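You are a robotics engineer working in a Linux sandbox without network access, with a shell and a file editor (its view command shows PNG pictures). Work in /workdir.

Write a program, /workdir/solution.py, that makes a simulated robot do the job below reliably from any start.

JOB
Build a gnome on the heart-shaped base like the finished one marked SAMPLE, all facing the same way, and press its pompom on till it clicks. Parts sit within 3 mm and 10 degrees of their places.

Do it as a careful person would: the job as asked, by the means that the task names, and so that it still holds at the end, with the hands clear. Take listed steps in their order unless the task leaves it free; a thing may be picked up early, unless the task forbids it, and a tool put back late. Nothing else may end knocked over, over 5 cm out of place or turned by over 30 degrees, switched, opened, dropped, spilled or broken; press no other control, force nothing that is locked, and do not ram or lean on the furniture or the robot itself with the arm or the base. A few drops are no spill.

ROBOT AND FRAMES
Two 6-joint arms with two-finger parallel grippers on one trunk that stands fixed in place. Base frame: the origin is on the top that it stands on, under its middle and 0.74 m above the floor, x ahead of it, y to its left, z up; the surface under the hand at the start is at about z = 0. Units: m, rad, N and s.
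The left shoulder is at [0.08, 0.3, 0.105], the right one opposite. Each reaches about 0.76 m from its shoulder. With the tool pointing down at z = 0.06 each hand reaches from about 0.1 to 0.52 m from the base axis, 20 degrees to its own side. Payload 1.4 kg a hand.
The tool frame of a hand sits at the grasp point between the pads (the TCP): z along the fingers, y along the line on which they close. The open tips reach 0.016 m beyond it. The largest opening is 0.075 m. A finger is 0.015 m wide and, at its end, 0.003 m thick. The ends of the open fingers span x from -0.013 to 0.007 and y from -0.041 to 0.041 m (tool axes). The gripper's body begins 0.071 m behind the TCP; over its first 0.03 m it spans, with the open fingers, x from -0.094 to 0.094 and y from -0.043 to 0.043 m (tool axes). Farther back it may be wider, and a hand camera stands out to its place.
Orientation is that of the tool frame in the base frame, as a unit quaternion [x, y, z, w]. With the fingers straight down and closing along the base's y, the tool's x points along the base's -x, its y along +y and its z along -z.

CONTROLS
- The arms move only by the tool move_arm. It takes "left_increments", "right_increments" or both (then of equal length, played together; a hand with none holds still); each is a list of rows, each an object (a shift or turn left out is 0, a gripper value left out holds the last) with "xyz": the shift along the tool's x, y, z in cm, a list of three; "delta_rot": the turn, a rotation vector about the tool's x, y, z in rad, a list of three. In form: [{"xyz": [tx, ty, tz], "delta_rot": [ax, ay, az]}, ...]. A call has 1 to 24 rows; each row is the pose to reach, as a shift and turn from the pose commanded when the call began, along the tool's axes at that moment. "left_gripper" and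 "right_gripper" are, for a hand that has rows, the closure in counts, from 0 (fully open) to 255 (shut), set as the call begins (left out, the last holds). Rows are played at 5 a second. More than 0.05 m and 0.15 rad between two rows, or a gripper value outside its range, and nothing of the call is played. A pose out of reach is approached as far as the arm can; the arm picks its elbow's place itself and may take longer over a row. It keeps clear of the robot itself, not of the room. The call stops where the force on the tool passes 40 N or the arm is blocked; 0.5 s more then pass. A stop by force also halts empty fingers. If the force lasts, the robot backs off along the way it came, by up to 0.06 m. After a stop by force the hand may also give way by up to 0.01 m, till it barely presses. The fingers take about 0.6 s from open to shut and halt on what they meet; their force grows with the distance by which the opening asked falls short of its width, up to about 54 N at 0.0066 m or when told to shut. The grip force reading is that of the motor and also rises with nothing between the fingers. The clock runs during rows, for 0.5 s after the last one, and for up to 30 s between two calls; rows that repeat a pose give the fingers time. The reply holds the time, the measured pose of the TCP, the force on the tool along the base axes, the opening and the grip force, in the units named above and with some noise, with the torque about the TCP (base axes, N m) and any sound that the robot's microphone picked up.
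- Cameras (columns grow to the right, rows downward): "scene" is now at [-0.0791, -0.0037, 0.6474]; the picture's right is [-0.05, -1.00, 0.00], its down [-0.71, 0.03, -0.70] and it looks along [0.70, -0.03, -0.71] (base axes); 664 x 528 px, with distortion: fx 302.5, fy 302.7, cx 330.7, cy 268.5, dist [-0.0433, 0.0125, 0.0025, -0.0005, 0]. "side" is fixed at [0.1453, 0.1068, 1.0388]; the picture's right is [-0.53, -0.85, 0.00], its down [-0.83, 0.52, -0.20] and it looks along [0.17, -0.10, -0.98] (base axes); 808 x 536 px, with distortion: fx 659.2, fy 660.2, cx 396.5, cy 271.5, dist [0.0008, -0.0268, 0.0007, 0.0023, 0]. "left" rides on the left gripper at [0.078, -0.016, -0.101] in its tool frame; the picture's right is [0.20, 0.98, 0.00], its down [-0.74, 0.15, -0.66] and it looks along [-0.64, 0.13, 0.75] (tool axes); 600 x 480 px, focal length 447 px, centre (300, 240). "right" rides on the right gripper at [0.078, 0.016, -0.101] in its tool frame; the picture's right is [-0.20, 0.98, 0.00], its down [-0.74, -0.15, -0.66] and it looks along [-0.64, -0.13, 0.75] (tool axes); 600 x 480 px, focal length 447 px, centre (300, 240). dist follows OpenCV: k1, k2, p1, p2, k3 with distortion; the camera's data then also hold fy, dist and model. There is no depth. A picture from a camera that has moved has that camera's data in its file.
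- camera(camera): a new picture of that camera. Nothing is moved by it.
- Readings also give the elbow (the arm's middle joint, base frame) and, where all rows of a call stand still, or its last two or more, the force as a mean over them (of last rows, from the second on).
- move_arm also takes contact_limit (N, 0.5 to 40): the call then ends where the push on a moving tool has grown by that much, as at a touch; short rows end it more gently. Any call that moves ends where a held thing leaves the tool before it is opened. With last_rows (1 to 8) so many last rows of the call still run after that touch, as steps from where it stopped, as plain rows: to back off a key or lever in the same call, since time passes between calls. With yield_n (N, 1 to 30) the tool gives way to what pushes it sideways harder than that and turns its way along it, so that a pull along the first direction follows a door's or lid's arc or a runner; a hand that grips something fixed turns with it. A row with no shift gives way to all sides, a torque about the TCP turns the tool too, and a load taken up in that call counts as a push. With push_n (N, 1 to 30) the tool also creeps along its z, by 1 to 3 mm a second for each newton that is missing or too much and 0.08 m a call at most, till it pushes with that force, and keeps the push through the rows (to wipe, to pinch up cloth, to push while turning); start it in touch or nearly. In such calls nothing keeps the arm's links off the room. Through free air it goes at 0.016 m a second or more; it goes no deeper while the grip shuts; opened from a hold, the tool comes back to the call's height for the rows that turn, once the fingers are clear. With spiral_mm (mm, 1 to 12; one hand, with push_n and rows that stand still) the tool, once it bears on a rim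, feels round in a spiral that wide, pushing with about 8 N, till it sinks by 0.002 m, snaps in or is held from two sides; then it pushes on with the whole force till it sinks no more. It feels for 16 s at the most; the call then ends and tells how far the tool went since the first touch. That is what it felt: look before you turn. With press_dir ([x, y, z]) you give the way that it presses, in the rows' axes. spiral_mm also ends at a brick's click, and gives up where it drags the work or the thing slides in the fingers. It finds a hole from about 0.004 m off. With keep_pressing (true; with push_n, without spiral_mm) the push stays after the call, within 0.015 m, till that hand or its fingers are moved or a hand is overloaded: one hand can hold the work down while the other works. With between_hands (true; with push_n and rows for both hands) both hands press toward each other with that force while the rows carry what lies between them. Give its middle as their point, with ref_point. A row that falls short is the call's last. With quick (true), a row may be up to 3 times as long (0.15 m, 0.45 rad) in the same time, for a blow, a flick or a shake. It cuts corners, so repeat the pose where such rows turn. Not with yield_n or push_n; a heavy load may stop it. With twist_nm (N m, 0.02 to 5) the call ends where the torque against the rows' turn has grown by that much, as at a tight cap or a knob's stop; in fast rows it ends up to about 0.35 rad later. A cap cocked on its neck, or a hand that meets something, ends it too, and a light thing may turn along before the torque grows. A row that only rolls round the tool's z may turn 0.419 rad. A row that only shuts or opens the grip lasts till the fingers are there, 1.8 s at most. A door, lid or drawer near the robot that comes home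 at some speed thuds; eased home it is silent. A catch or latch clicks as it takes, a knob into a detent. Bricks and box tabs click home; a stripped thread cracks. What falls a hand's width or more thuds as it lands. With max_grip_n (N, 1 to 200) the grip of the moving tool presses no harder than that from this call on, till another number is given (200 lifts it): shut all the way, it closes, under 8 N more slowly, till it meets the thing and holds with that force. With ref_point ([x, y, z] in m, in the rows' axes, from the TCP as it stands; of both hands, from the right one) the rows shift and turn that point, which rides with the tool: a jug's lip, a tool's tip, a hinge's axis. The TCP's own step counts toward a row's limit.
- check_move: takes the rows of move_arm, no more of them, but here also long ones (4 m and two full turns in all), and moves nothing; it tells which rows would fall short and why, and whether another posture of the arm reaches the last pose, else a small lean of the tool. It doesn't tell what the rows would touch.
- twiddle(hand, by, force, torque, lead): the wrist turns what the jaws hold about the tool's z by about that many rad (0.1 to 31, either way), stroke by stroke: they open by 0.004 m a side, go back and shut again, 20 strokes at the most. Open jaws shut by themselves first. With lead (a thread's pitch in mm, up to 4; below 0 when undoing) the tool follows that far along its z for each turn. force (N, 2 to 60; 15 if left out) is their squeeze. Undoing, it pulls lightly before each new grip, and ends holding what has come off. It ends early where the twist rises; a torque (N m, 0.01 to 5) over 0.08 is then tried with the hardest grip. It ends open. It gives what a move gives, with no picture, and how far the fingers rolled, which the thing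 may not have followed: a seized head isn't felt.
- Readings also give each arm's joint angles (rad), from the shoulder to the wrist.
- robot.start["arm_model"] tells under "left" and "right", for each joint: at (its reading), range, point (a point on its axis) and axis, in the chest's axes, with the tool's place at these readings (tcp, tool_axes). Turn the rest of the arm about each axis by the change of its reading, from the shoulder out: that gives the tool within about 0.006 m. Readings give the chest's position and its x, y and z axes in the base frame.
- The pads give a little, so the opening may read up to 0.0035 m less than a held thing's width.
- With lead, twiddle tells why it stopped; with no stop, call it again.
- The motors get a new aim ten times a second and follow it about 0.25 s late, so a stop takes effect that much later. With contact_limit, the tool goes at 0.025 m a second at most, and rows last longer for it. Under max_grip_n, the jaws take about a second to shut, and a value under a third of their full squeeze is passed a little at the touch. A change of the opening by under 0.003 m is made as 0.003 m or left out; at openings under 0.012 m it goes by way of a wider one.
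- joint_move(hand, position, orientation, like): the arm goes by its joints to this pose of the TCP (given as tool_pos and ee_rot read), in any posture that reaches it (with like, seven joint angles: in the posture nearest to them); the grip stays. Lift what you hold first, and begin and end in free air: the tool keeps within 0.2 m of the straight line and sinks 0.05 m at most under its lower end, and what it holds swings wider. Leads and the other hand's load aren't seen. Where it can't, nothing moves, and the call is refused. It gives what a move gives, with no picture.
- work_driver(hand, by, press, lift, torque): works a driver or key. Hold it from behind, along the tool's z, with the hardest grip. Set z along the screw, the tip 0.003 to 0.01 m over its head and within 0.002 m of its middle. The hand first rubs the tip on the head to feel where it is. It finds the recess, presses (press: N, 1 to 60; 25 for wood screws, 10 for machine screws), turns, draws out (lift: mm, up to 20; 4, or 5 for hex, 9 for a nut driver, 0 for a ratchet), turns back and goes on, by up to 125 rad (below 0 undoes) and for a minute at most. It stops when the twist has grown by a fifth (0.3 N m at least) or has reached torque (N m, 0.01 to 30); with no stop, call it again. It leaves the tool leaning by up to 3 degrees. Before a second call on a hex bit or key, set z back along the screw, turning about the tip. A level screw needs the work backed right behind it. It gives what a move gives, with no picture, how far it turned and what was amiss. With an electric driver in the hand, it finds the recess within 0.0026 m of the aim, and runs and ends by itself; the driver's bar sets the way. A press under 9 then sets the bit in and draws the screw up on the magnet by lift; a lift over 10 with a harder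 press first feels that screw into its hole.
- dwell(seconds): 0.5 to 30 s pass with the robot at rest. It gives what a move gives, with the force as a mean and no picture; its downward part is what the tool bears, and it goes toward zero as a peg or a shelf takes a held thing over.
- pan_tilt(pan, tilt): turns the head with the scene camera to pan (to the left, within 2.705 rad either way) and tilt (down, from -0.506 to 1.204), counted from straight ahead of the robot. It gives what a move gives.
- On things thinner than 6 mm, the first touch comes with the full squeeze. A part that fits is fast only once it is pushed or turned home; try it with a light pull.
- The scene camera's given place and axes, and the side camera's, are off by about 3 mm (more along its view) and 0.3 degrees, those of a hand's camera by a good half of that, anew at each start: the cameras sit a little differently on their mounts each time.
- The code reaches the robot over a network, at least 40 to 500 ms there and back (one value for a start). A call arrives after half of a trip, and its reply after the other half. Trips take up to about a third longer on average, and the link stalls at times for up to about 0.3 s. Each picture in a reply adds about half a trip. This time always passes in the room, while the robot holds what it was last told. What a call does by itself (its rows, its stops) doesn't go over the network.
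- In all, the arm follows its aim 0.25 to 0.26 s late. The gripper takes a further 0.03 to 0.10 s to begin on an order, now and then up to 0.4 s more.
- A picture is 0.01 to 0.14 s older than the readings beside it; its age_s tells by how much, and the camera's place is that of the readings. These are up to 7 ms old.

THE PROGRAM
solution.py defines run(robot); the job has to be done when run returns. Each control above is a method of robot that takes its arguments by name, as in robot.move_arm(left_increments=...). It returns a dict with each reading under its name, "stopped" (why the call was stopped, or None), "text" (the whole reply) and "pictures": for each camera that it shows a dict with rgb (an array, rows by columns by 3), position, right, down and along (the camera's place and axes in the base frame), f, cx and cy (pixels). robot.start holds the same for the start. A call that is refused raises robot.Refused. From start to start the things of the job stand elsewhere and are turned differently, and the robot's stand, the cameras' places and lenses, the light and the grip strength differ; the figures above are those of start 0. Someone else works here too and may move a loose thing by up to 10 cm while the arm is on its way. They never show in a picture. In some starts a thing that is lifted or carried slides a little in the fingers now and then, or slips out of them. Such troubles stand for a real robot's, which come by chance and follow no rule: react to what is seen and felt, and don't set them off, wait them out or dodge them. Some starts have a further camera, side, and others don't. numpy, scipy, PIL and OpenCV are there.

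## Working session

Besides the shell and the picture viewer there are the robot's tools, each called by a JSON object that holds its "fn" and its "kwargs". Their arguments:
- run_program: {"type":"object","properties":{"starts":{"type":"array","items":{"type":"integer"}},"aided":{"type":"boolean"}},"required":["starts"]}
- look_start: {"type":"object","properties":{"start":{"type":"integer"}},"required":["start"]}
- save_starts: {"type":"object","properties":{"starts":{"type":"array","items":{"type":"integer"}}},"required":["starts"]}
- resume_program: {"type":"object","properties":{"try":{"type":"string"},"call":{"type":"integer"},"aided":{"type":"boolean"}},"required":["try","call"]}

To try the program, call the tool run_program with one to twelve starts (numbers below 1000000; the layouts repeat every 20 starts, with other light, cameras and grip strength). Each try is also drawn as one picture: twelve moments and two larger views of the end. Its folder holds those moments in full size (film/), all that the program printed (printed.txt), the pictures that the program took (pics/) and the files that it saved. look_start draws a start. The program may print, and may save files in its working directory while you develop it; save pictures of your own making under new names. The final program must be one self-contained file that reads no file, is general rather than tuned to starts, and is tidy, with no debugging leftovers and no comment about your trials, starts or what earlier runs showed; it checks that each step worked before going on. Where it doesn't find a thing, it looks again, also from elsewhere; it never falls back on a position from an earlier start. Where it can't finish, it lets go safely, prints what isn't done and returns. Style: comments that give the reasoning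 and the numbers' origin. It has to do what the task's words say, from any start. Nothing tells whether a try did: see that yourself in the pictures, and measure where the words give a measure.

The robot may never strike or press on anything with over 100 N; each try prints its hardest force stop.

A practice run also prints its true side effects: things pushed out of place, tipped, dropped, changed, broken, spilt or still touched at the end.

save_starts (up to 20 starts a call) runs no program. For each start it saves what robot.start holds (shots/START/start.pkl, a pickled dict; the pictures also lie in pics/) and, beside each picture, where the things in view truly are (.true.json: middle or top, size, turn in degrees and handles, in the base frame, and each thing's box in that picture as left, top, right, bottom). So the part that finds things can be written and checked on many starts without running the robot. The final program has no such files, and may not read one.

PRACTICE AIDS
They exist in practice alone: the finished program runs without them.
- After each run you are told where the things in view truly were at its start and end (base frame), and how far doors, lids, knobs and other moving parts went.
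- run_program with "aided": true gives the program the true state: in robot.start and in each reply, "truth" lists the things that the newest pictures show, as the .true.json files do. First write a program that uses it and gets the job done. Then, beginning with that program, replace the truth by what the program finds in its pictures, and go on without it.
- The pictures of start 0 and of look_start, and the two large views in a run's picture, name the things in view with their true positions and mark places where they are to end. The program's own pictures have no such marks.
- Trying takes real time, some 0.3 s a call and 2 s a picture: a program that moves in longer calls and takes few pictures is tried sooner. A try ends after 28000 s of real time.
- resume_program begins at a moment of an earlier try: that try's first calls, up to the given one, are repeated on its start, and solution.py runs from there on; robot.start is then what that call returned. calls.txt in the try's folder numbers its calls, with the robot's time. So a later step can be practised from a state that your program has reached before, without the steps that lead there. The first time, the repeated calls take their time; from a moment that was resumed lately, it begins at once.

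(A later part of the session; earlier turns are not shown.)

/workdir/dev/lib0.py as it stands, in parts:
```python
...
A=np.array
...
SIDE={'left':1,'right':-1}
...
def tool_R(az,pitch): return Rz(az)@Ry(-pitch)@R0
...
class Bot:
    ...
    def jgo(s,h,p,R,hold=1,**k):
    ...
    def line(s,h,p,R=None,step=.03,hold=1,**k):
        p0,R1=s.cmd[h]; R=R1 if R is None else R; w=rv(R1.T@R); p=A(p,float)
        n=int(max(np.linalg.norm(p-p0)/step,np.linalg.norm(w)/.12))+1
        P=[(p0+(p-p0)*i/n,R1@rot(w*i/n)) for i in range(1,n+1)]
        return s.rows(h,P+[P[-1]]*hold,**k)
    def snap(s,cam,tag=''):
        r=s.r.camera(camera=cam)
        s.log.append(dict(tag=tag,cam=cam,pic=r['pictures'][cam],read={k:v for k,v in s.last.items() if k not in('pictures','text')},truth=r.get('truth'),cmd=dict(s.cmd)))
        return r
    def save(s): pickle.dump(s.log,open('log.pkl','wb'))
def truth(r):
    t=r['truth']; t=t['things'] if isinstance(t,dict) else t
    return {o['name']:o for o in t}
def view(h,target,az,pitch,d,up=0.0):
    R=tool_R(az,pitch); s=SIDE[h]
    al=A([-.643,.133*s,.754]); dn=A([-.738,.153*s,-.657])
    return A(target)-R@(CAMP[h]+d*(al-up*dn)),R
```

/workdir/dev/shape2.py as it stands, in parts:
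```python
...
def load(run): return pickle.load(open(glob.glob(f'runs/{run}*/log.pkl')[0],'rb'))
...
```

{"fn": "run_program", "kwargs": {"starts": [0], "aided": true}}

```text
start 0: the program ran to its end; ended at 29 s after 17 calls; force stops 0; side effects: none; picture: runs/006_start0/film.png
truly, at the start (base frame, m): gnome base middle [0.349, -0.103, 0.064], turned 28.0 degrees; gnome shoe block middle [0.297, 0.305, 0.023], turned -90.0 degrees; gnome body middle [0.395, 0.215, 0.043], turned -90.0 degrees; gnome beard middle [0.395, 0.305, 0.052], turned -90.0 degrees; gnome nose middle [0.325, 0.122, 0.013], turned 130.0 degrees; gnome hat middle [0.391, -0.445, 0.075], turned -91.0 degrees; heart stake middle [0.412, -0.345, 0.054], turned -91.0 degrees; pink pompom middle [0.292, -0.369, 0.04], turned -91.0 degrees; beard board middle [0.345, 0.26, 0.041], turned -90.0 degrees; hat board middle [0.337, -0.39, 0.014], turned -91.0 degrees; sample gnome middle [0.599, -0.162, 0.121], turned -103.0 degrees
truly, at the end (base frame, m): gnome base middle [0.346, -0.103, 0.064], turned -65.0 degrees; gnome shoe block middle [0.297, 0.305, 0.023], turned -90.0 degrees; gnome body middle [0.395, 0.215, 0.043], turned -90.0 degrees; gnome beard middle [0.395, 0.305, 0.052], turned -90.0 degrees; gnome nose middle [0.325, 0.122, 0.013], turned 130.0 degrees; gnome hat middle [0.391, -0.445, 0.075], turned -91.0 degrees; heart stake middle [0.412, -0.345, 0.054], turned -91.0 degrees; pink pompom middle [0.292, -0.369, 0.04], turned -91.0 degrees; hat board middle [0.337, -0.39, 0.014], turned -91.0 degrees; beard board middle [0.345, 0.26, 0.041], turned -90.0 degrees
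0, 0.0, 1.0]]
head pan, tilt: [-0.045, 0.794]
[ 0.4956  0.1998  1.6265  1.2425  0.9747 -1.4416]
[ 0.5016  0.1665  1.6684  1.1632  0.9862 -1.3146]
[ 0.5088  0.1351  1.7082  1.0863  1.0051 -1.1889]
[ 0.5171  0.1062  1.7453  1.0131  1.0314 -1.0654]
[ 0.5265  0.0802  1.7792  0.9451  1.0645 -0.9451]
[ 0.5368  0.0574  1.8094  0.8832  1.1039 -0.8285]
[ 0.5479  0.0379  1.8356  0.828   1.1488 -0.7159]
[ 0.5597  0.0218  1.8577  0.7799  1.1986 -0.6073]
[ 0.5721  0.0092  1.8756  0.7392  1.2525 -0.5025]
[ 0.5848 -0.0002  1.8892  0.7059  1.3098 -0.4011]
[ 0.5977 -0.0062  1.8988  0.6798  1.3696 -0.3027]
[ 0.6106 -0.009   1.9042  0.6609  1.4313 -0.2067]
[ 0.6234 -0.0088  1.9056  0.6491  1.4941 -0.1125]
[ 0.6358 -0.0055  1.9031  0.6442  1.5574 -0.0196]
[0.6477 0.0006 1.8967 0.6461 1.6205 0.0728]
[0.6589 0.0095 1.8865 0.6549 1.6829 0.1652]
clock: 20.3
left_tool_pos: [0.2413, 0.4385, 0.2097]
left_ee_rot: [-0.315, 0.923, 0.072, 0.207]
left_wrist_force: [1.7, 0.8, 1.7]
left_ft_torque: [-0.02, 0.03, 0.07]
left_gripper_width: 0.0751
left_grasp_force: 0.0
left_joint angles: [-0.649, -0.349, 0.0, 1.784, 1.262, 1.576, 0.007]
left_elbow: [0.0041, 0.258, 0.3531]
right_tool_pos: [0.3527, -0.0868, 0.1132]
right_ee_rot: [-0.223, 0.936, 0.062, 0.266]
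right_wrist_force: [-2.2, -1.9, -3.0]
right_ft_torque: [0.04, 0.02, 0.02]
right_gripper_width: 0.0086
right_grasp_force: 54.0
right_joint angles: [0.656, 0.016, 0.0, 1.908, 0.675, 1.674, 0.161]
right_elbow: [0.0791, -0.285, 0.3688]
right joints allow a turn about the tool's z of: [1.92, -2.269]
chest position: [0.0, -0.0001, 0.105]
chest axes: [[1.0, 0.0, 0.0], [0.0, 1.0, 0.0], [0.0, 0.0, 1.0]]
head pan, tilt: [-0.045, 0.794]
clock: 21.9
left_tool_pos: [0.2413, 0.4385, 0.2096]
left_ee_rot: [-0.315, 0.923, 0.072, 0.207]
left_wrist_force: [0.1, -0.1, 2.8]
left_ft_torque: [-0.03, 0.0, 0.06]
left_gripper_width: 0.0751
left_grasp_force: 0.0
left_joint angles: [-0.649, -0.349, 0.0, 1.784, 1.262, 1.576, 0.007]
left_elbow: [0.0041, 0.258, 0.3531]
right_tool_pos: [0.3553, -0.0851, 0.11]
right_ee_rot: [-0.222, 0.934, 0.064, 0.273]
right_wrist_force: [0.5, -0.1, 1.1]
right_ft_torque: [-0.15, 0.3, 0.06]
right_gripper_width: 0.0086
right_grasp_force: 54.4
right_joint angles: [0.658, 0.016, 0.0, 1.925, 0.641, 1.676, 0.161]
right_elbow: [0.0791, -0.285, 0.3688]
right joints allow a turn about the tool's z of: [1.92, -2.269]
chest position: [0.0, -0.0001, 0.105]
chest axes: [[1.0, 0.0, 0.0], [0.0, 1.0, 0.0], [0.0, 0.0, 1.0]]
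head pan, tilt: [-0.045, 0.794]
```

View /workdir/runs/006_start0/film.png

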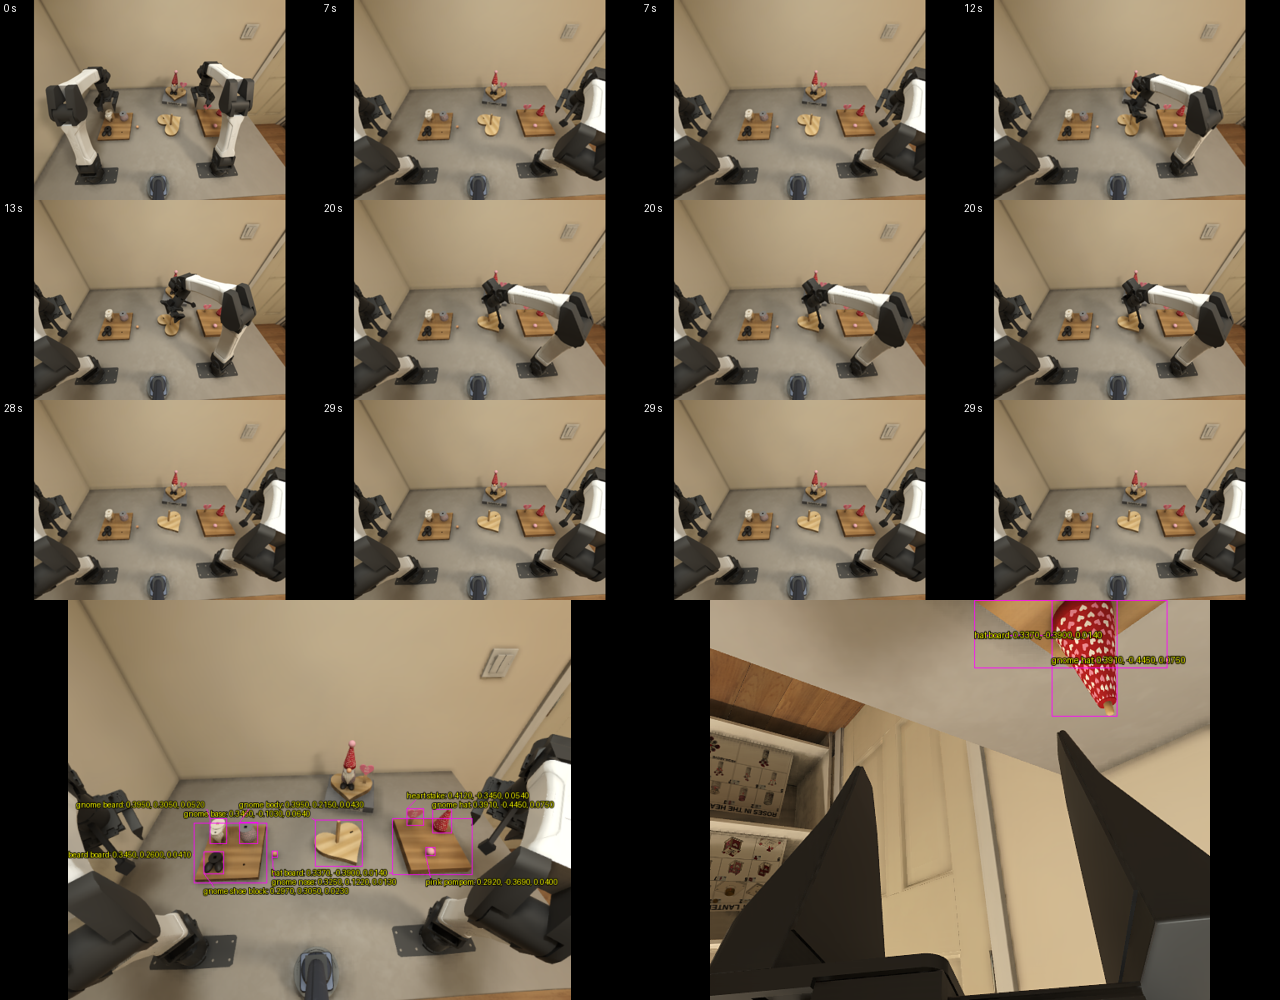

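```bash
cd /workdir
cat > dev/m1.py <<'E'
import cv2,numpy as np,json
ims=[]
for s in range(0,20):
    im=cv2.imread(f'shots/{s}/pics/000_scene.png'); t=json.load(open(f'shots/{s}/pics/000_scene.true.json'))['things']
    b=np.array([o['box'] for o in t]); x0,y0=b[:,:2].min(0); x1,y1=b[:,2:].max(0)
    cx=(x0+x1)//2; cy=(y0+y1)//2
    im=cv2.copyMakeBorder(im,200,200,200,200,0)[cy+200-115:cy+200+115,cx+200-195:cx+200+195].copy(); cv2.putText(im,str(s),(3,14),0,.5,(0,255,255),1); ims.append(im)
cv2.imwrite('v/a.png',np.vstack([np.hstack(ims[i:i+4]) for i in range(0,20,4)]))
E
python dev/m1.py
```

```text
Traceback (most recent call last):
  File "/workdir/dev/m1.py", line 5, in <module>
    b=np.array([o['box'] for o in t]); x0,y0=b[:,:2].min(0); x1,y1=b[:,2:].max(0)
                ~^^^^^^^
KeyError: 'box'
```

View /workdir/v/a.png

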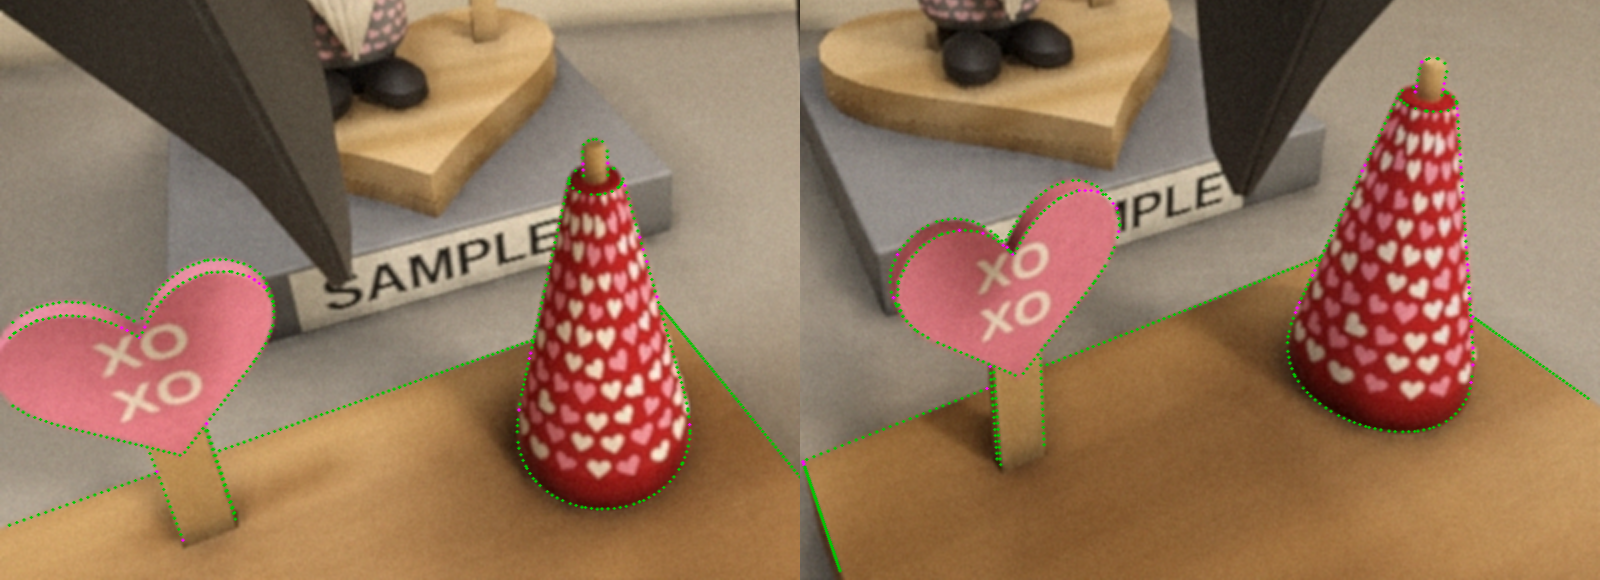

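```bash
cd /workdir; sed -i "s/for o in t\]); x0/for o in t if 'box' in o]); x0/" dev/m1.py; python dev/m1.py
```

```text
(no output)
```

View /workdir/v/a.png

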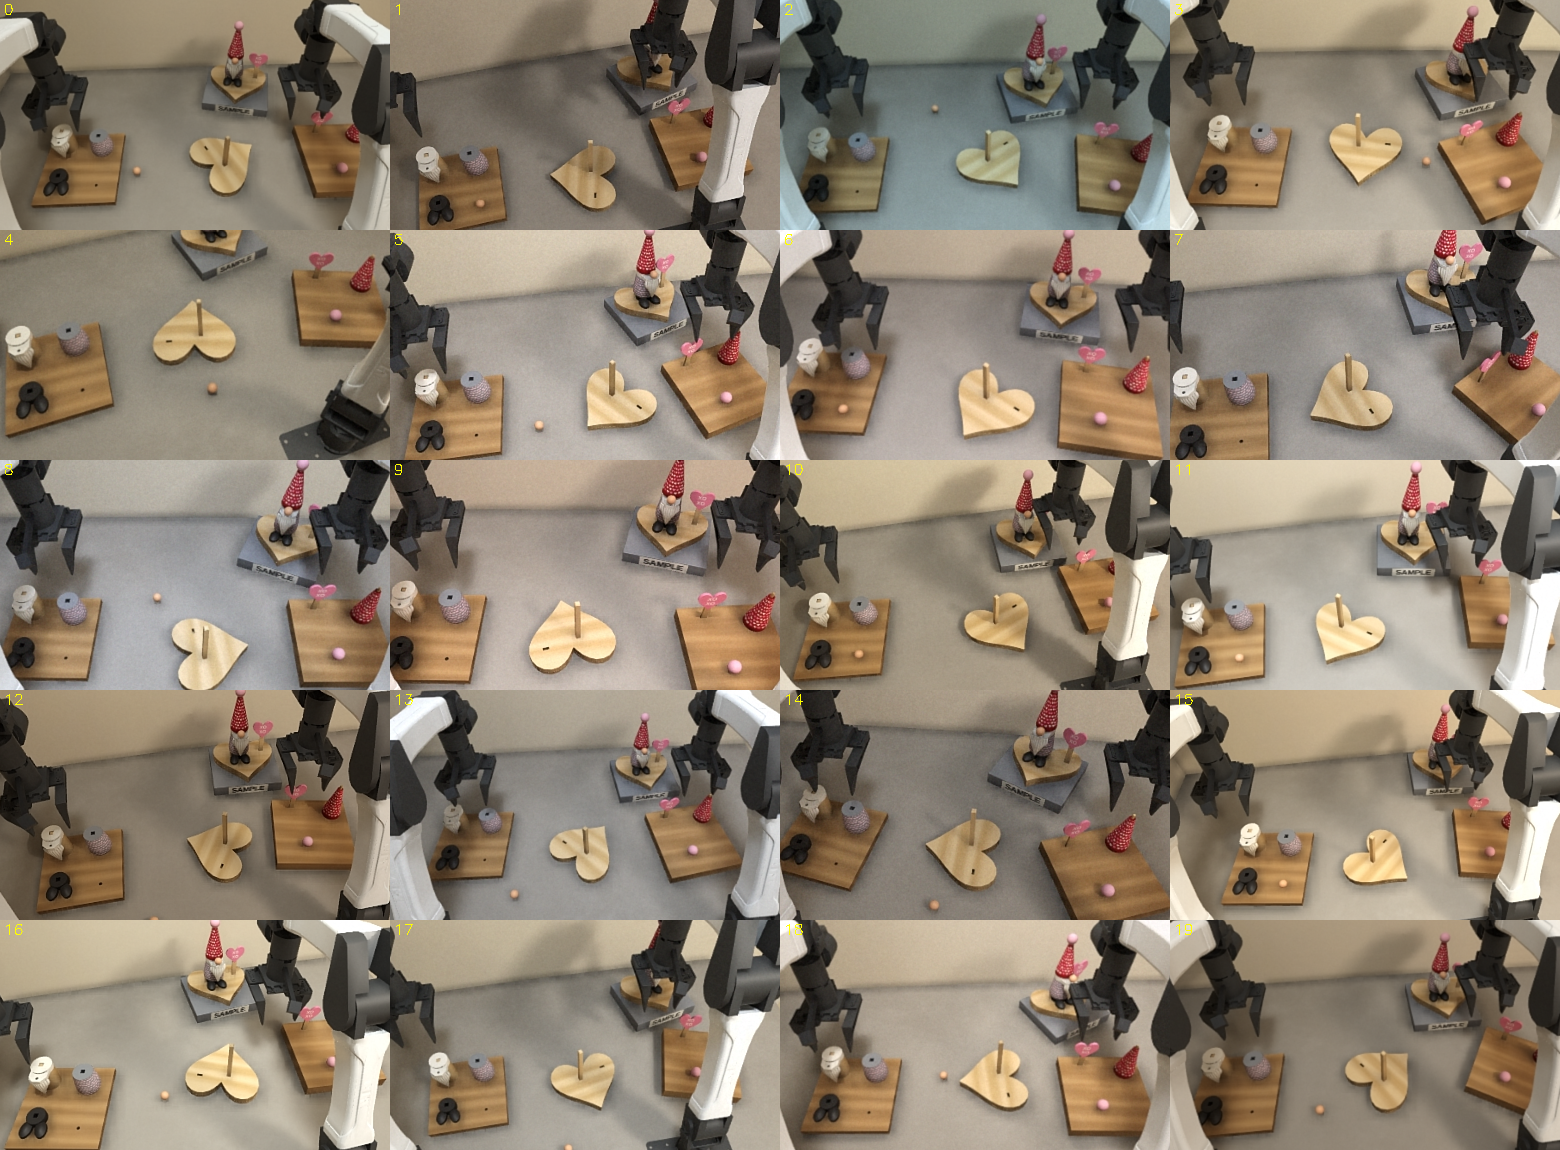

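```bash
cd /workdir; cat > dev/e6.py <<'E'
def run(robot):
    b=Bot(robot)
    try:
        for h in SIDE:
            p,R=b.cmd[h]
            b.line(h,p+[-.01,0,.06],tool_R(np.arctan2(p[1]-SIDE[h]*.3,p[0]-.06),.25))
            b.jgo(h,A([.24,SIDE[h]*.44,.21]),tool_R(SIDE[h]*.65,.45))
        b.last=robot.pan_tilt(pan=-.08,tilt=.9)
        r=b.snap('scene'); T=truth(r)
        for h,n in (('left','beard board'),('right','hat board')):
            c=A(T[n]['centre']); c[2]=.04; az=np.arctan2(c[1]-SIDE[h]*.3,c[0]-.06)
            b.jgo(h,*view(h,c,az,.8,.27,-.12)); b.snap(h,n)
    finally: b.save()
E
cat dev/lib0.py dev/e6.py > solution.py
```

```text
(no output)
```

{"fn": "run_program", "kwargs": {"starts": [20,21,22,23,24,25,26,27,28,29], "aided": true}}

```text
start 20: the program ran to its end; ended at 12 s after 10 calls; force stops 0; side effects: none; picture: runs/007_start20/film.png
truly, at the start (base frame, m): gnome base middle [0.349, -0.103, 0.064], turned 28.0 degrees; gnome shoe block middle [0.297, 0.305, 0.023], turned -90.0 degrees; gnome body middle [0.395, 0.215, 0.043], turned -90.0 degrees; gnome beard middle [0.395, 0.305, 0.052], turned -90.0 degrees; gnome nose middle [0.325, 0.122, 0.013], turned 130.0 degrees; gnome hat middle [0.391, -0.445, 0.075], turned -91.0 degrees; heart stake middle [0.412, -0.345, 0.054], turned -91.0 degrees; pink pompom middle [0.292, -0.369, 0.04], turned -91.0 degrees; beard board middle [0.345, 0.26, 0.041], turned -90.0 degrees; hat board middle [0.337, -0.39, 0.014], turned -91.0 degrees; sample gnome middle [0.599, -0.162, 0.121], turned -103.0 degrees
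truly, at the end (base frame, m): gnome base middle [0.349, -0.103, 0.064], turned 28.0 degrees; gnome shoe block middle [0.297, 0.305, 0.023], turned -90.0 degrees; gnome body middle [0.395, 0.215, 0.043], turned -90.0 degrees; gnome beard middle [0.395, 0.305, 0.052], turned -90.0 degrees; gnome nose middle [0.325, 0.122, 0.013], turned 130.0 degrees; gnome hat middle [0.391, -0.445, 0.075], turned -91.0 degrees; heart stake middle [0.412, -0.345, 0.054], turned -91.0 degrees; pink pompom middle [0.292, -0.369, 0.04], turned -91.0 degrees; hat board middle [0.337, -0.39, 0.014], turned -91.0 degrees; beard board middle [0.345, 0.26, 0.041], turned -90.0 degrees; sample gnome middle [0.599, -0.162, 0.121], turned -103.0 degrees

start 21: the program ran to its end; ended at 14 s after 10 calls; force stops 0; side effects: none; picture: runs/007_start21/film.png
truly, at the start (base frame, m): gnome base middle [0.259, -0.074, 0.064], turned 165.0 degrees; gnome shoe block middle [0.247, 0.255, 0.023], turned -90.0 degrees; gnome body middle [0.345, 0.165, 0.043], turned -90.0 degrees; gnome beard middle [0.345, 0.255, 0.052], turned -90.0 degrees; gnome nose middle [0.24, 0.165, 0.02], turned -90.0 degrees; gnome hat middle [0.332, -0.426, 0.075], turned -89.0 degrees; heart stake middle [0.35, -0.325, 0.054], turned -89.0 degrees; pink pompom middle [0.231, -0.352, 0.04], turned -89.0 degrees; sample gnome middle [0.522, -0.329, 0.121], turned -73.0 degrees; beard board middle [0.295, 0.21, 0.041], turned -90.0 degrees; hat board middle [0.276, -0.371, 0.014], turned -89.0 degrees
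truly, at the end (base frame, m): gnome base middle [0.259, -0.074, 0.064], turned 165.0 degrees; gnome shoe block middle [0.247, 0.255, 0.023], turned -90.0 degrees; gnome body middle [0.345, 0.165, 0.043], turned -90.0 degrees; gnome beard middle [0.345, 0.255, 0.052], turned -90.0 degrees; gnome nose middle [0.24, 0.165, 0.02], turned -90.0 degrees; gnome hat middle [0.332, -0.426, 0.075], turned -89.0 degrees; heart stake middle [0.35, -0.325, 0.054], turned -89.0 degrees; pink pompom middle [0.231, -0.352, 0.04], turned -89.0 degrees; hat board middle [0.276, -0.371, 0.014], turned -89.0 degrees; beard board middle [0.295, 0.21, 0.041], turned -90.0 degrees; sample gnome middle [0.522, -0.329, 0.121], turned -73.0 degrees

start 22: the program ran to its end; ended at 15 s after 9 calls; force stops 0; side effects: none; picture: runs/007_start22/film.png
truly, at the start (base frame, m): gnome base middle [0.307, -0.056, 0.064], turned -55.0 degrees; gnome shoe block middle [0.247, 0.355, 0.023], turned -90.0 degrees; gnome body middle [0.345, 0.265, 0.043], turned -90.0 degrees; gnome beard middle [0.345, 0.355, 0.052], turned -90.0 degrees; gnome nose middle [0.488, 0.102, 0.013], turned -131.0 degrees; gnome hat middle [0.311, -0.402, 0.075], turned -100.0 degrees; heart stake middle [0.347, -0.306, 0.054], turned -100.0 degrees; pink pompom middle [0.225, -0.311, 0.04], turned -100.0 degrees; beard board middle [0.295, 0.31, 0.041], turned -90.0 degrees; hat board middle [0.266, -0.338, 0.014], turned -100.0 degrees; sample gnome middle [0.54, -0.18, 0.121], turned -80.0 degrees
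truly, at the end (base frame, m): gnome base middle [0.307, -0.056, 0.064], turned -55.0 degrees; gnome shoe block middle [0.247, 0.355, 0.023], turned -90.0 degrees; gnome body middle [0.345, 0.265, 0.043], turned -90.0 degrees; gnome beard middle [0.345, 0.355, 0.052], turned -90.0 degrees; gnome nose middle [0.488, 0.102, 0.013], turned -131.0 degrees; gnome hat middle [0.311, -0.402, 0.075], turned -100.0 degrees; heart stake middle [0.347, -0.306, 0.054], turned -100.0 degrees; pink pompom middle [0.225, -0.311, 0.04], turned -100.0 degrees; beard board middle [0.295, 0.31, 0.041], turned -90.0 degrees; hat board middle [0.266, -0.338, 0.014], turned -100.0 degrees; sample gnome middle [0.54, -0.18, 0.121], turned -80.0 degrees
no ik right [ 0.1313 -0.2879  0.0109]

start 23: the program ran to its end; ended at 12 s after 9 calls; force stops 0; side effects: none; picture: runs/007_start23/film.png
truly, at the start (base frame, m): gnome base middle [0.315, -0.006, 0.064], turned -99.0 degrees; gnome shoe block middle [0.249, 0.313, 0.023], turned -92.0 degrees; gnome body middle [0.343, 0.22, 0.043], turned -92.0 degrees; gnome beard middle [0.347, 0.31, 0.052], turned -92.0 degrees; gnome nose middle [0.292, -0.146, 0.013], turned -110.0 degrees; gnome hat middle [0.342, -0.336, 0.075], turned -71.0 degrees; heart stake middle [0.328, -0.235, 0.054], turned -71.0 degrees; pink pompom middle [0.223, -0.297, 0.04], turned -71.0 degrees; beard board middle [0.295, 0.267, 0.041], turned -92.0 degrees; sample gnome middle [0.526, -0.265, 0.121], turned -74.0 degrees; hat board middle [0.273, -0.301, 0.014], turned -71.0 degrees
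truly, at the end (base frame, m): gnome base middle [0.315, -0.006, 0.064], turned -99.0 degrees; gnome shoe block middle [0.249, 0.313, 0.023], turned -92.0 degrees; gnome body middle [0.343, 0.22, 0.043], turned -92.0 degrees; gnome beard middle [0.347, 0.31, 0.052], turned -92.0 degrees; gnome nose middle [0.292, -0.146, 0.013], turned -110.0 degrees; gnome hat middle [0.342, -0.336, 0.075], turned -71.0 degrees; heart stake middle [0.328, -0.235, 0.054], turned -71.0 degrees; pink pompom middle [0.223, -0.297, 0.04], turned -71.0 degrees; beard board middle [0.295, 0.267, 0.041], turned -92.0 degrees; hat board middle [0.273, -0.301, 0.014], turned -71.0 degrees; sample gnome middle [0.526, -0.265, 0.121], turned -74.0 degrees
no ik right [ 0.1315 -0.2755  0.0109]

start 24: the program ran to its end; ended at 15 s after 10 calls; force stops 0; side effects: none; picture: runs/007_start24/film.png
truly, at the start (base frame, m): gnome base middle [0.357, -0.125, 0.064], turned 75.0 degrees; gnome shoe block middle [0.297, 0.205, 0.023], turned -90.0 degrees; gnome body middle [0.395, 0.115, 0.043], turned -90.0 degrees; gnome beard middle [0.395, 0.205, 0.052], turned -90.0 degrees; gnome nose middle [0.214, -0.118, 0.013], turned 69.0 degrees; gnome hat middle [0.343, -0.521, 0.075], turned -111.0 degrees; heart stake middle [0.397, -0.435, 0.054], turned -111.0 degrees; pink pompom middle [0.277, -0.415, 0.04], turned -111.0 degrees; beard board middle [0.345, 0.16, 0.041], turned -90.0 degrees; hat board middle [0.311, -0.45, 0.014], turned -111.0 degrees
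truly, at the end (base frame, m): gnome base middle [0.357, -0.125, 0.064], turned 75.0 degrees; gnome shoe block middle [0.297, 0.205, 0.023], turned -90.0 degrees; gnome body middle [0.395, 0.115, 0.043], turned -90.0 degrees; gnome beard middle [0.395, 0.205, 0.052], turned -90.0 degrees; gnome nose middle [0.214, -0.118, 0.013], turned 69.0 degrees; gnome hat middle [0.343, -0.521, 0.075], turned -111.0 degrees; heart stake middle [0.397, -0.435, 0.054], turned -111.0 degrees; pink pompom middle [0.277, -0.415, 0.04], turned -111.0 degrees; hat board middle [0.311, -0.45, 0.014], turned -111.0 degrees; beard board middle [0.345, 0.16, 0.041], turned -90.0 degrees; sample gnome middle [0.598, -0.265, 0.121], turned -79.0 degrees

start 25: the program ran to its end; ended at 14 s after 10 calls; force stops 0; side effects: none; picture: runs/007_start25/film.png
truly, at the start (base frame, m): gnome base middle [0.325, -0.072, 0.064], turned -139.0 degrees; gnome shoe block middle [0.297, 0.305, 0.023], turned -90.0 degrees; gnome body middle [0.395, 0.215, 0.043], turned -90.0 degrees; gnome beard middle [0.395, 0.305, 0.052], turned -90.0 degrees; gnome nose middle [0.294, 0.086, 0.013], turned -132.0 degrees; gnome hat middle [0.406, -0.358, 0.075], turned -74.0 degrees; heart stake middle [0.398, -0.257, 0.054], turned -75.0 degrees; pink pompom middle [0.289, -0.313, 0.04], turned -74.0 degrees; beard board middle [0.345, 0.26, 0.041], turned -90.0 degrees; hat board middle [0.338, -0.32, 0.014], turned -75.0 degrees; sample gnome middle [0.61, -0.22, 0.121], turned -69.0 degrees
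truly, at the end (base frame, m): gnome base middle [0.325, -0.072, 0.064], turned -139.0 degrees; gnome shoe block middle [0.297, 0.305, 0.023], turned -90.0 degrees; gnome body middle [0.395, 0.215, 0.043], turned -90.0 degrees; gnome beard middle [0.395, 0.305, 0.052], turned -90.0 degrees; gnome nose middle [0.294, 0.086, 0.013], turned -132.0 degrees; gnome hat middle [0.406, -0.358, 0.075], turned -74.0 degrees; heart stake middle [0.398, -0.257, 0.054], turned -75.0 degrees; pink pompom middle [0.289, -0.313, 0.04], turned -74.0 degrees; hat board middle [0.338, -0.32, 0.014], turned -75.0 degrees; beard board middle [0.345, 0.26, 0.041], turned -90.0 degrees; sample gnome middle [0.61, -0.22, 0.121], turned -69.0 degrees

start 26: the program ran to its end; ended at 14 s after 10 calls; force stops 0; side effects: none; picture: runs/007_start26/film.png
truly, at the start (base frame, m): gnome base middle [0.31, 0.026, 0.064], turned -123.0 degrees; gnome shoe block middle [0.297, 0.405, 0.023], turned -90.0 degrees; gnome body middle [0.395, 0.315, 0.043], turned -90.0 degrees; gnome beard middle [0.395, 0.405, 0.052], turned -90.0 degrees; gnome nose middle [0.29, 0.315, 0.02], turned -90.0 degrees; gnome hat middle [0.369, -0.281, 0.075], turned -97.0 degrees; heart stake middle [0.402, -0.184, 0.054], turned -97.0 degrees; pink pompom middle [0.28, -0.193, 0.04], turned -97.0 degrees; beard board middle [0.345, 0.36, 0.041], turned -90.0 degrees; hat board middle [0.322, -0.219, 0.014], turned -97.0 degrees; sample gnome middle [0.6, -0.15, 0.121], turned -98.0 degrees
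truly, at the end (base frame, m): gnome base middle [0.31, 0.026, 0.064], turned -123.0 degrees; gnome shoe block middle [0.297, 0.405, 0.023], turned -90.0 degrees; gnome body middle [0.395, 0.315, 0.043], turned -90.0 degrees; gnome beard middle [0.395, 0.405, 0.052], turned -90.0 degrees; gnome nose middle [0.29, 0.315, 0.02], turned -90.0 degrees; gnome hat middle [0.369, -0.281, 0.075], turned -97.0 degrees; heart stake middle [0.402, -0.184, 0.054], turned -97.0 degrees; pink pompom middle [0.28, -0.193, 0.04], turned -97.0 degrees; hat board middle [0.322, -0.219, 0.014], turned -97.0 degrees; beard board middle [0.345, 0.36, 0.041], turned -90.0 degrees; sample gnome middle [0.6, -0.15, 0.121], turned -98.0 degrees

start 27: the program ran to its end; ended at 13 s after 10 calls; force stops 0; side effects: none; picture: runs/007_start27/film.png
truly, at the start (base frame, m): gnome base middle [0.305, -0.038, 0.064], turned -158.0 degrees; gnome shoe block middle [0.247, 0.255, 0.023], turned -90.0 degrees; gnome body middle [0.345, 0.165, 0.043], turned -90.0 degrees; gnome beard middle [0.345, 0.255, 0.052], turned -90.0 degrees; gnome nose middle [0.13, -0.036, 0.013], turned -146.0 degrees; gnome hat middle [0.342, -0.411, 0.075], turned -58.0 degrees; heart stake middle [0.306, -0.316, 0.054], turned -58.0 degrees; pink pompom middle [0.217, -0.4, 0.04], turned -58.0 degrees; beard board middle [0.295, 0.21, 0.041], turned -90.0 degrees; sample gnome middle [0.557, -0.306, 0.121], turned -88.0 degrees; hat board middle [0.266, -0.393, 0.014], turned -58.0 degrees
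truly, at the end (base frame, m): gnome base middle [0.305, -0.038, 0.064], turned -158.0 degrees; gnome shoe block middle [0.247, 0.255, 0.023], turned -90.0 degrees; gnome body middle [0.345, 0.165, 0.043], turned -90.0 degrees; gnome beard middle [0.345, 0.255, 0.052], turned -90.0 degrees; gnome nose middle [0.13, -0.036, 0.013], turned -146.0 degrees; gnome hat middle [0.342, -0.411, 0.075], turned -58.0 degrees; heart stake middle [0.306, -0.316, 0.054], turned -58.0 degrees; pink pompom middle [0.217, -0.4, 0.04], turned -58.0 degrees; hat board middle [0.266, -0.393, 0.014], turned -58.0 degrees; beard board middle [0.295, 0.21, 0.041], turned -90.0 degrees; sample gnome middle [0.557, -0.306, 0.121], turned -88.0 degrees

start 28: the program ran to its end; ended at 16 s after 10 calls; force stops 0; side effects: none; picture: runs/007_start28/film.png
truly, at the start (base frame, m): gnome base middle [0.259, -0.034, 0.064], turned 10.0 degrees; gnome shoe block middle [0.247, 0.355, 0.023], turned -90.0 degrees; gnome body middle [0.345, 0.265, 0.043], turned -90.0 degrees; gnome beard middle [0.345, 0.355, 0.052], turned -90.0 degrees; gnome nose middle [0.397, 0.088, 0.013], turned -115.0 degrees; gnome hat middle [0.343, -0.357, 0.075], turned -89.0 degrees; heart stake middle [0.361, -0.257, 0.054], turned -89.0 degrees; pink pompom middle [0.242, -0.283, 0.04], turned -89.0 degrees; beard board middle [0.295, 0.31, 0.041], turned -90.0 degrees; hat board middle [0.287, -0.303, 0.014], turned -89.0 degrees; sample gnome middle [0.553, -0.22, 0.121], turned -112.0 degrees
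truly, at the end (base frame, m): gnome base middle [0.259, -0.034, 0.064], turned 10.0 degrees; gnome shoe block middle [0.247, 0.355, 0.023], turned -90.0 degrees; gnome body middle [0.345, 0.265, 0.043], turned -90.0 degrees; gnome beard middle [0.345, 0.355, 0.052], turned -90.0 degrees; gnome nose middle [0.397, 0.088, 0.013], turned -115.0 degrees; gnome hat middle [0.343, -0.357, 0.075], turned -89.0 degrees; heart stake middle [0.361, -0.257, 0.054], turned -89.0 degrees; pink pompom middle [0.242, -0.283, 0.04], turned -89.0 degrees; hat board middle [0.287, -0.303, 0.014], turned -89.0 degrees; beard board middle [0.295, 0.31, 0.041], turned -90.0 degrees; sample gnome middle [0.553, -0.22, 0.121], turned -112.0 degrees

start 29: the program ran to its end; ended at 13 s after 9 calls; force stops 0; side effects: none; picture: runs/007_start29/film.png
truly, at the start (base frame, m): gnome base middle [0.305, 0.034, 0.064], turned 105.0 degrees; gnome shoe block middle [0.247, 0.355, 0.023], turned -90.0 degrees; gnome body middle [0.345, 0.265, 0.043], turned -90.0 degrees; gnome beard middle [0.345, 0.355, 0.052], turned -90.0 degrees; gnome nose middle [0.167, -0.036, 0.013], turned 61.0 degrees; gnome hat middle [0.324, -0.337, 0.075], turned -85.0 degrees; heart stake middle [0.334, -0.236, 0.054], turned -85.0 degrees; pink pompom middle [0.218, -0.271, 0.04], turned -85.0 degrees; beard board middle [0.295, 0.31, 0.041], turned -90.0 degrees; hat board middle [0.264, -0.287, 0.014], turned -85.0 degrees; sample gnome middle [0.571, -0.194, 0.121], turned -104.0 degrees
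truly, at the end (base frame, m): gnome base middle [0.305, 0.034, 0.064], turned 105.0 degrees; gnome shoe block middle [0.247, 0.355, 0.023], turned -90.0 degrees; gnome body middle [0.345, 0.265, 0.043], turned -90.0 degrees; gnome beard middle [0.345, 0.355, 0.052], turned -90.0 degrees; gnome nose middle [0.167, -0.036, 0.013], turned 61.0 degrees; gnome hat middle [0.324, -0.337, 0.075], turned -85.0 degrees; heart stake middle [0.334, -0.236, 0.054], turned -85.0 degrees; pink pompom middle [0.218, -0.271, 0.04], turned -85.0 degrees; beard board middle [0.295, 0.31, 0.041], turned -90.0 degrees; hat board middle [0.264, -0.287, 0.014], turned -85.0 degrees; sample gnome middle [0.571, -0.194, 0.121], turned -104.0 degrees
no ik right [ 0.1211 -0.2712  0.0109]
```

```bash
cd /workdir
cat > dev/m2.py <<'E'
import cv2,numpy as np,glob
ims=[]
for s in (21,22,24,27):
    for f in sorted(glob.glob(f'runs/007_start{s}/pics/00[1-9]_scene.png')): ims.append(cv2.resize(cv2.imread(f),(664,528)))
cv2.imwrite('v/a.png',np.vstack([np.hstack(ims[i:i+2]) for i in range(0,4,2)]))
E
python dev/m2.py; ls runs/007_start21/pics; python - <<'E'
import pickle
print(pickle.load(open('/workdir/dev/par_left.pkl','rb'))); print(pickle.load(open('/workdir/dev/par_right.pkl','rb')))
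E
```

```text
000_left.json
000_left.png
000_right.json
000_right.png
000_scene.json
000_scene.png
000_side.json
000_side.png
007_scene.json
007_scene.png
009_left.json
009_left.png
011_right.json
011_right.png
{'sr': np.float64(20.07530958340587), 'sh': 16, 'hs': np.float64(9.670696771817285), 'ta': np.float64(10.479135932885065), 'tw': np.float64(12.420229895784738), 'tl': np.float64(19.64289985628113), 'tx': np.float64(15.505315799730427), 'ty': np.float64(-26.937986445159424), 'k0': np.float64(9.497000711097607), 'z1': np.float64(5.618724396548834), 'k2': np.float64(9.734600876361668), 'k3': np.float64(7.199999999998397), 'z3': 14, 'sx': np.float64(-45.07262169324675), 'sy': np.float64(-34.87606520679345), 'br0': np.float64(22.525158319609204), 'br1': np.float64(27.62951557255989), 'br2': np.float64(27.833378460183457), 'br3': np.float64(27.51201265196899), 'br4': np.float64(25.74847075711197), 'br5': np.float64(23.0), 'br6': np.float64(22.030033010690737), 'bh': 55, 'hb': np.float64(9.58076017890518), 'bx': np.float64(45.127955461409805), 'by': np.float64(50.337932263682106), 'cr': np.float64(22.55730975741655), 'ch': np.float64(12.0679679046355), 'hc': np.float64(9.641699860151013), 'l0': np.float64(20.109775253495584), 'm0': -5, 'l1': np.float64(19.141180454405536), 'm1': np.float64(-29.63728179793604), 'l2': np.float64(7.973712365776638), 'm2': np.float64(-42.11264350041862), 'lb': np.float64(0.5077568109547692), 'lt': np.float64(8.347645455374927), 'nr': np.float64(2.9777520276577967), 'ny': np.float64(-33.5461532996205), 'cx': np.float64(-45.024567326308095), 'cy': np.float64(60.376754594853296), 'sth': np.float64(69.01994182392193), 'nb': np.float64(3.496449063854357), 'str': np.float64(21.910773209782587)}
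{'h0': np.float64(22.76111439266133), 'h1': np.float64(23.46724758247418), 'h2': np.float64(23.19881027663486), 'h3': np.float64(22.231786761023823), 'h4': np.float64(6.16153884966525), 'hh': np.float64(84.13994864207048), 'pr': np.float64(2.799654559447847), 'pt': np.float64(93.84840141921997), 'pc': np.float64(1.0127867972601852), 'pd': np.float64(1.0426171310097219), 'hx': np.float64(55.4518374550509), 'hy': np.float64(56.50037866769761), 'kw': np.float64(54.25974762906084), 'kh': np.float64(47.81126769369463), 'kt': np.float64(101.7075330085813), 'kd': np.float64(4.655655333826655), 'sw': np.float64(12.301927484245496), 'sd': np.float64(2.135811206285402), 'cw': 1, 'cd': 0.5, 'cz': 2, 'kx': np.float64(-44.55512424241633), 'ky': np.float64(75.68593914717493), 'mr': np.float64(12.464440245426607), 'mz': np.float64(11.50505420744138), 'mx': np.float64(-20.2035051204638), 'my': np.float64(-41.97196943279617), 'nr': 9.5, 'nz': 15.8, 'gr': 2.25, 'gd': 0.5, 'gc': 1}
```

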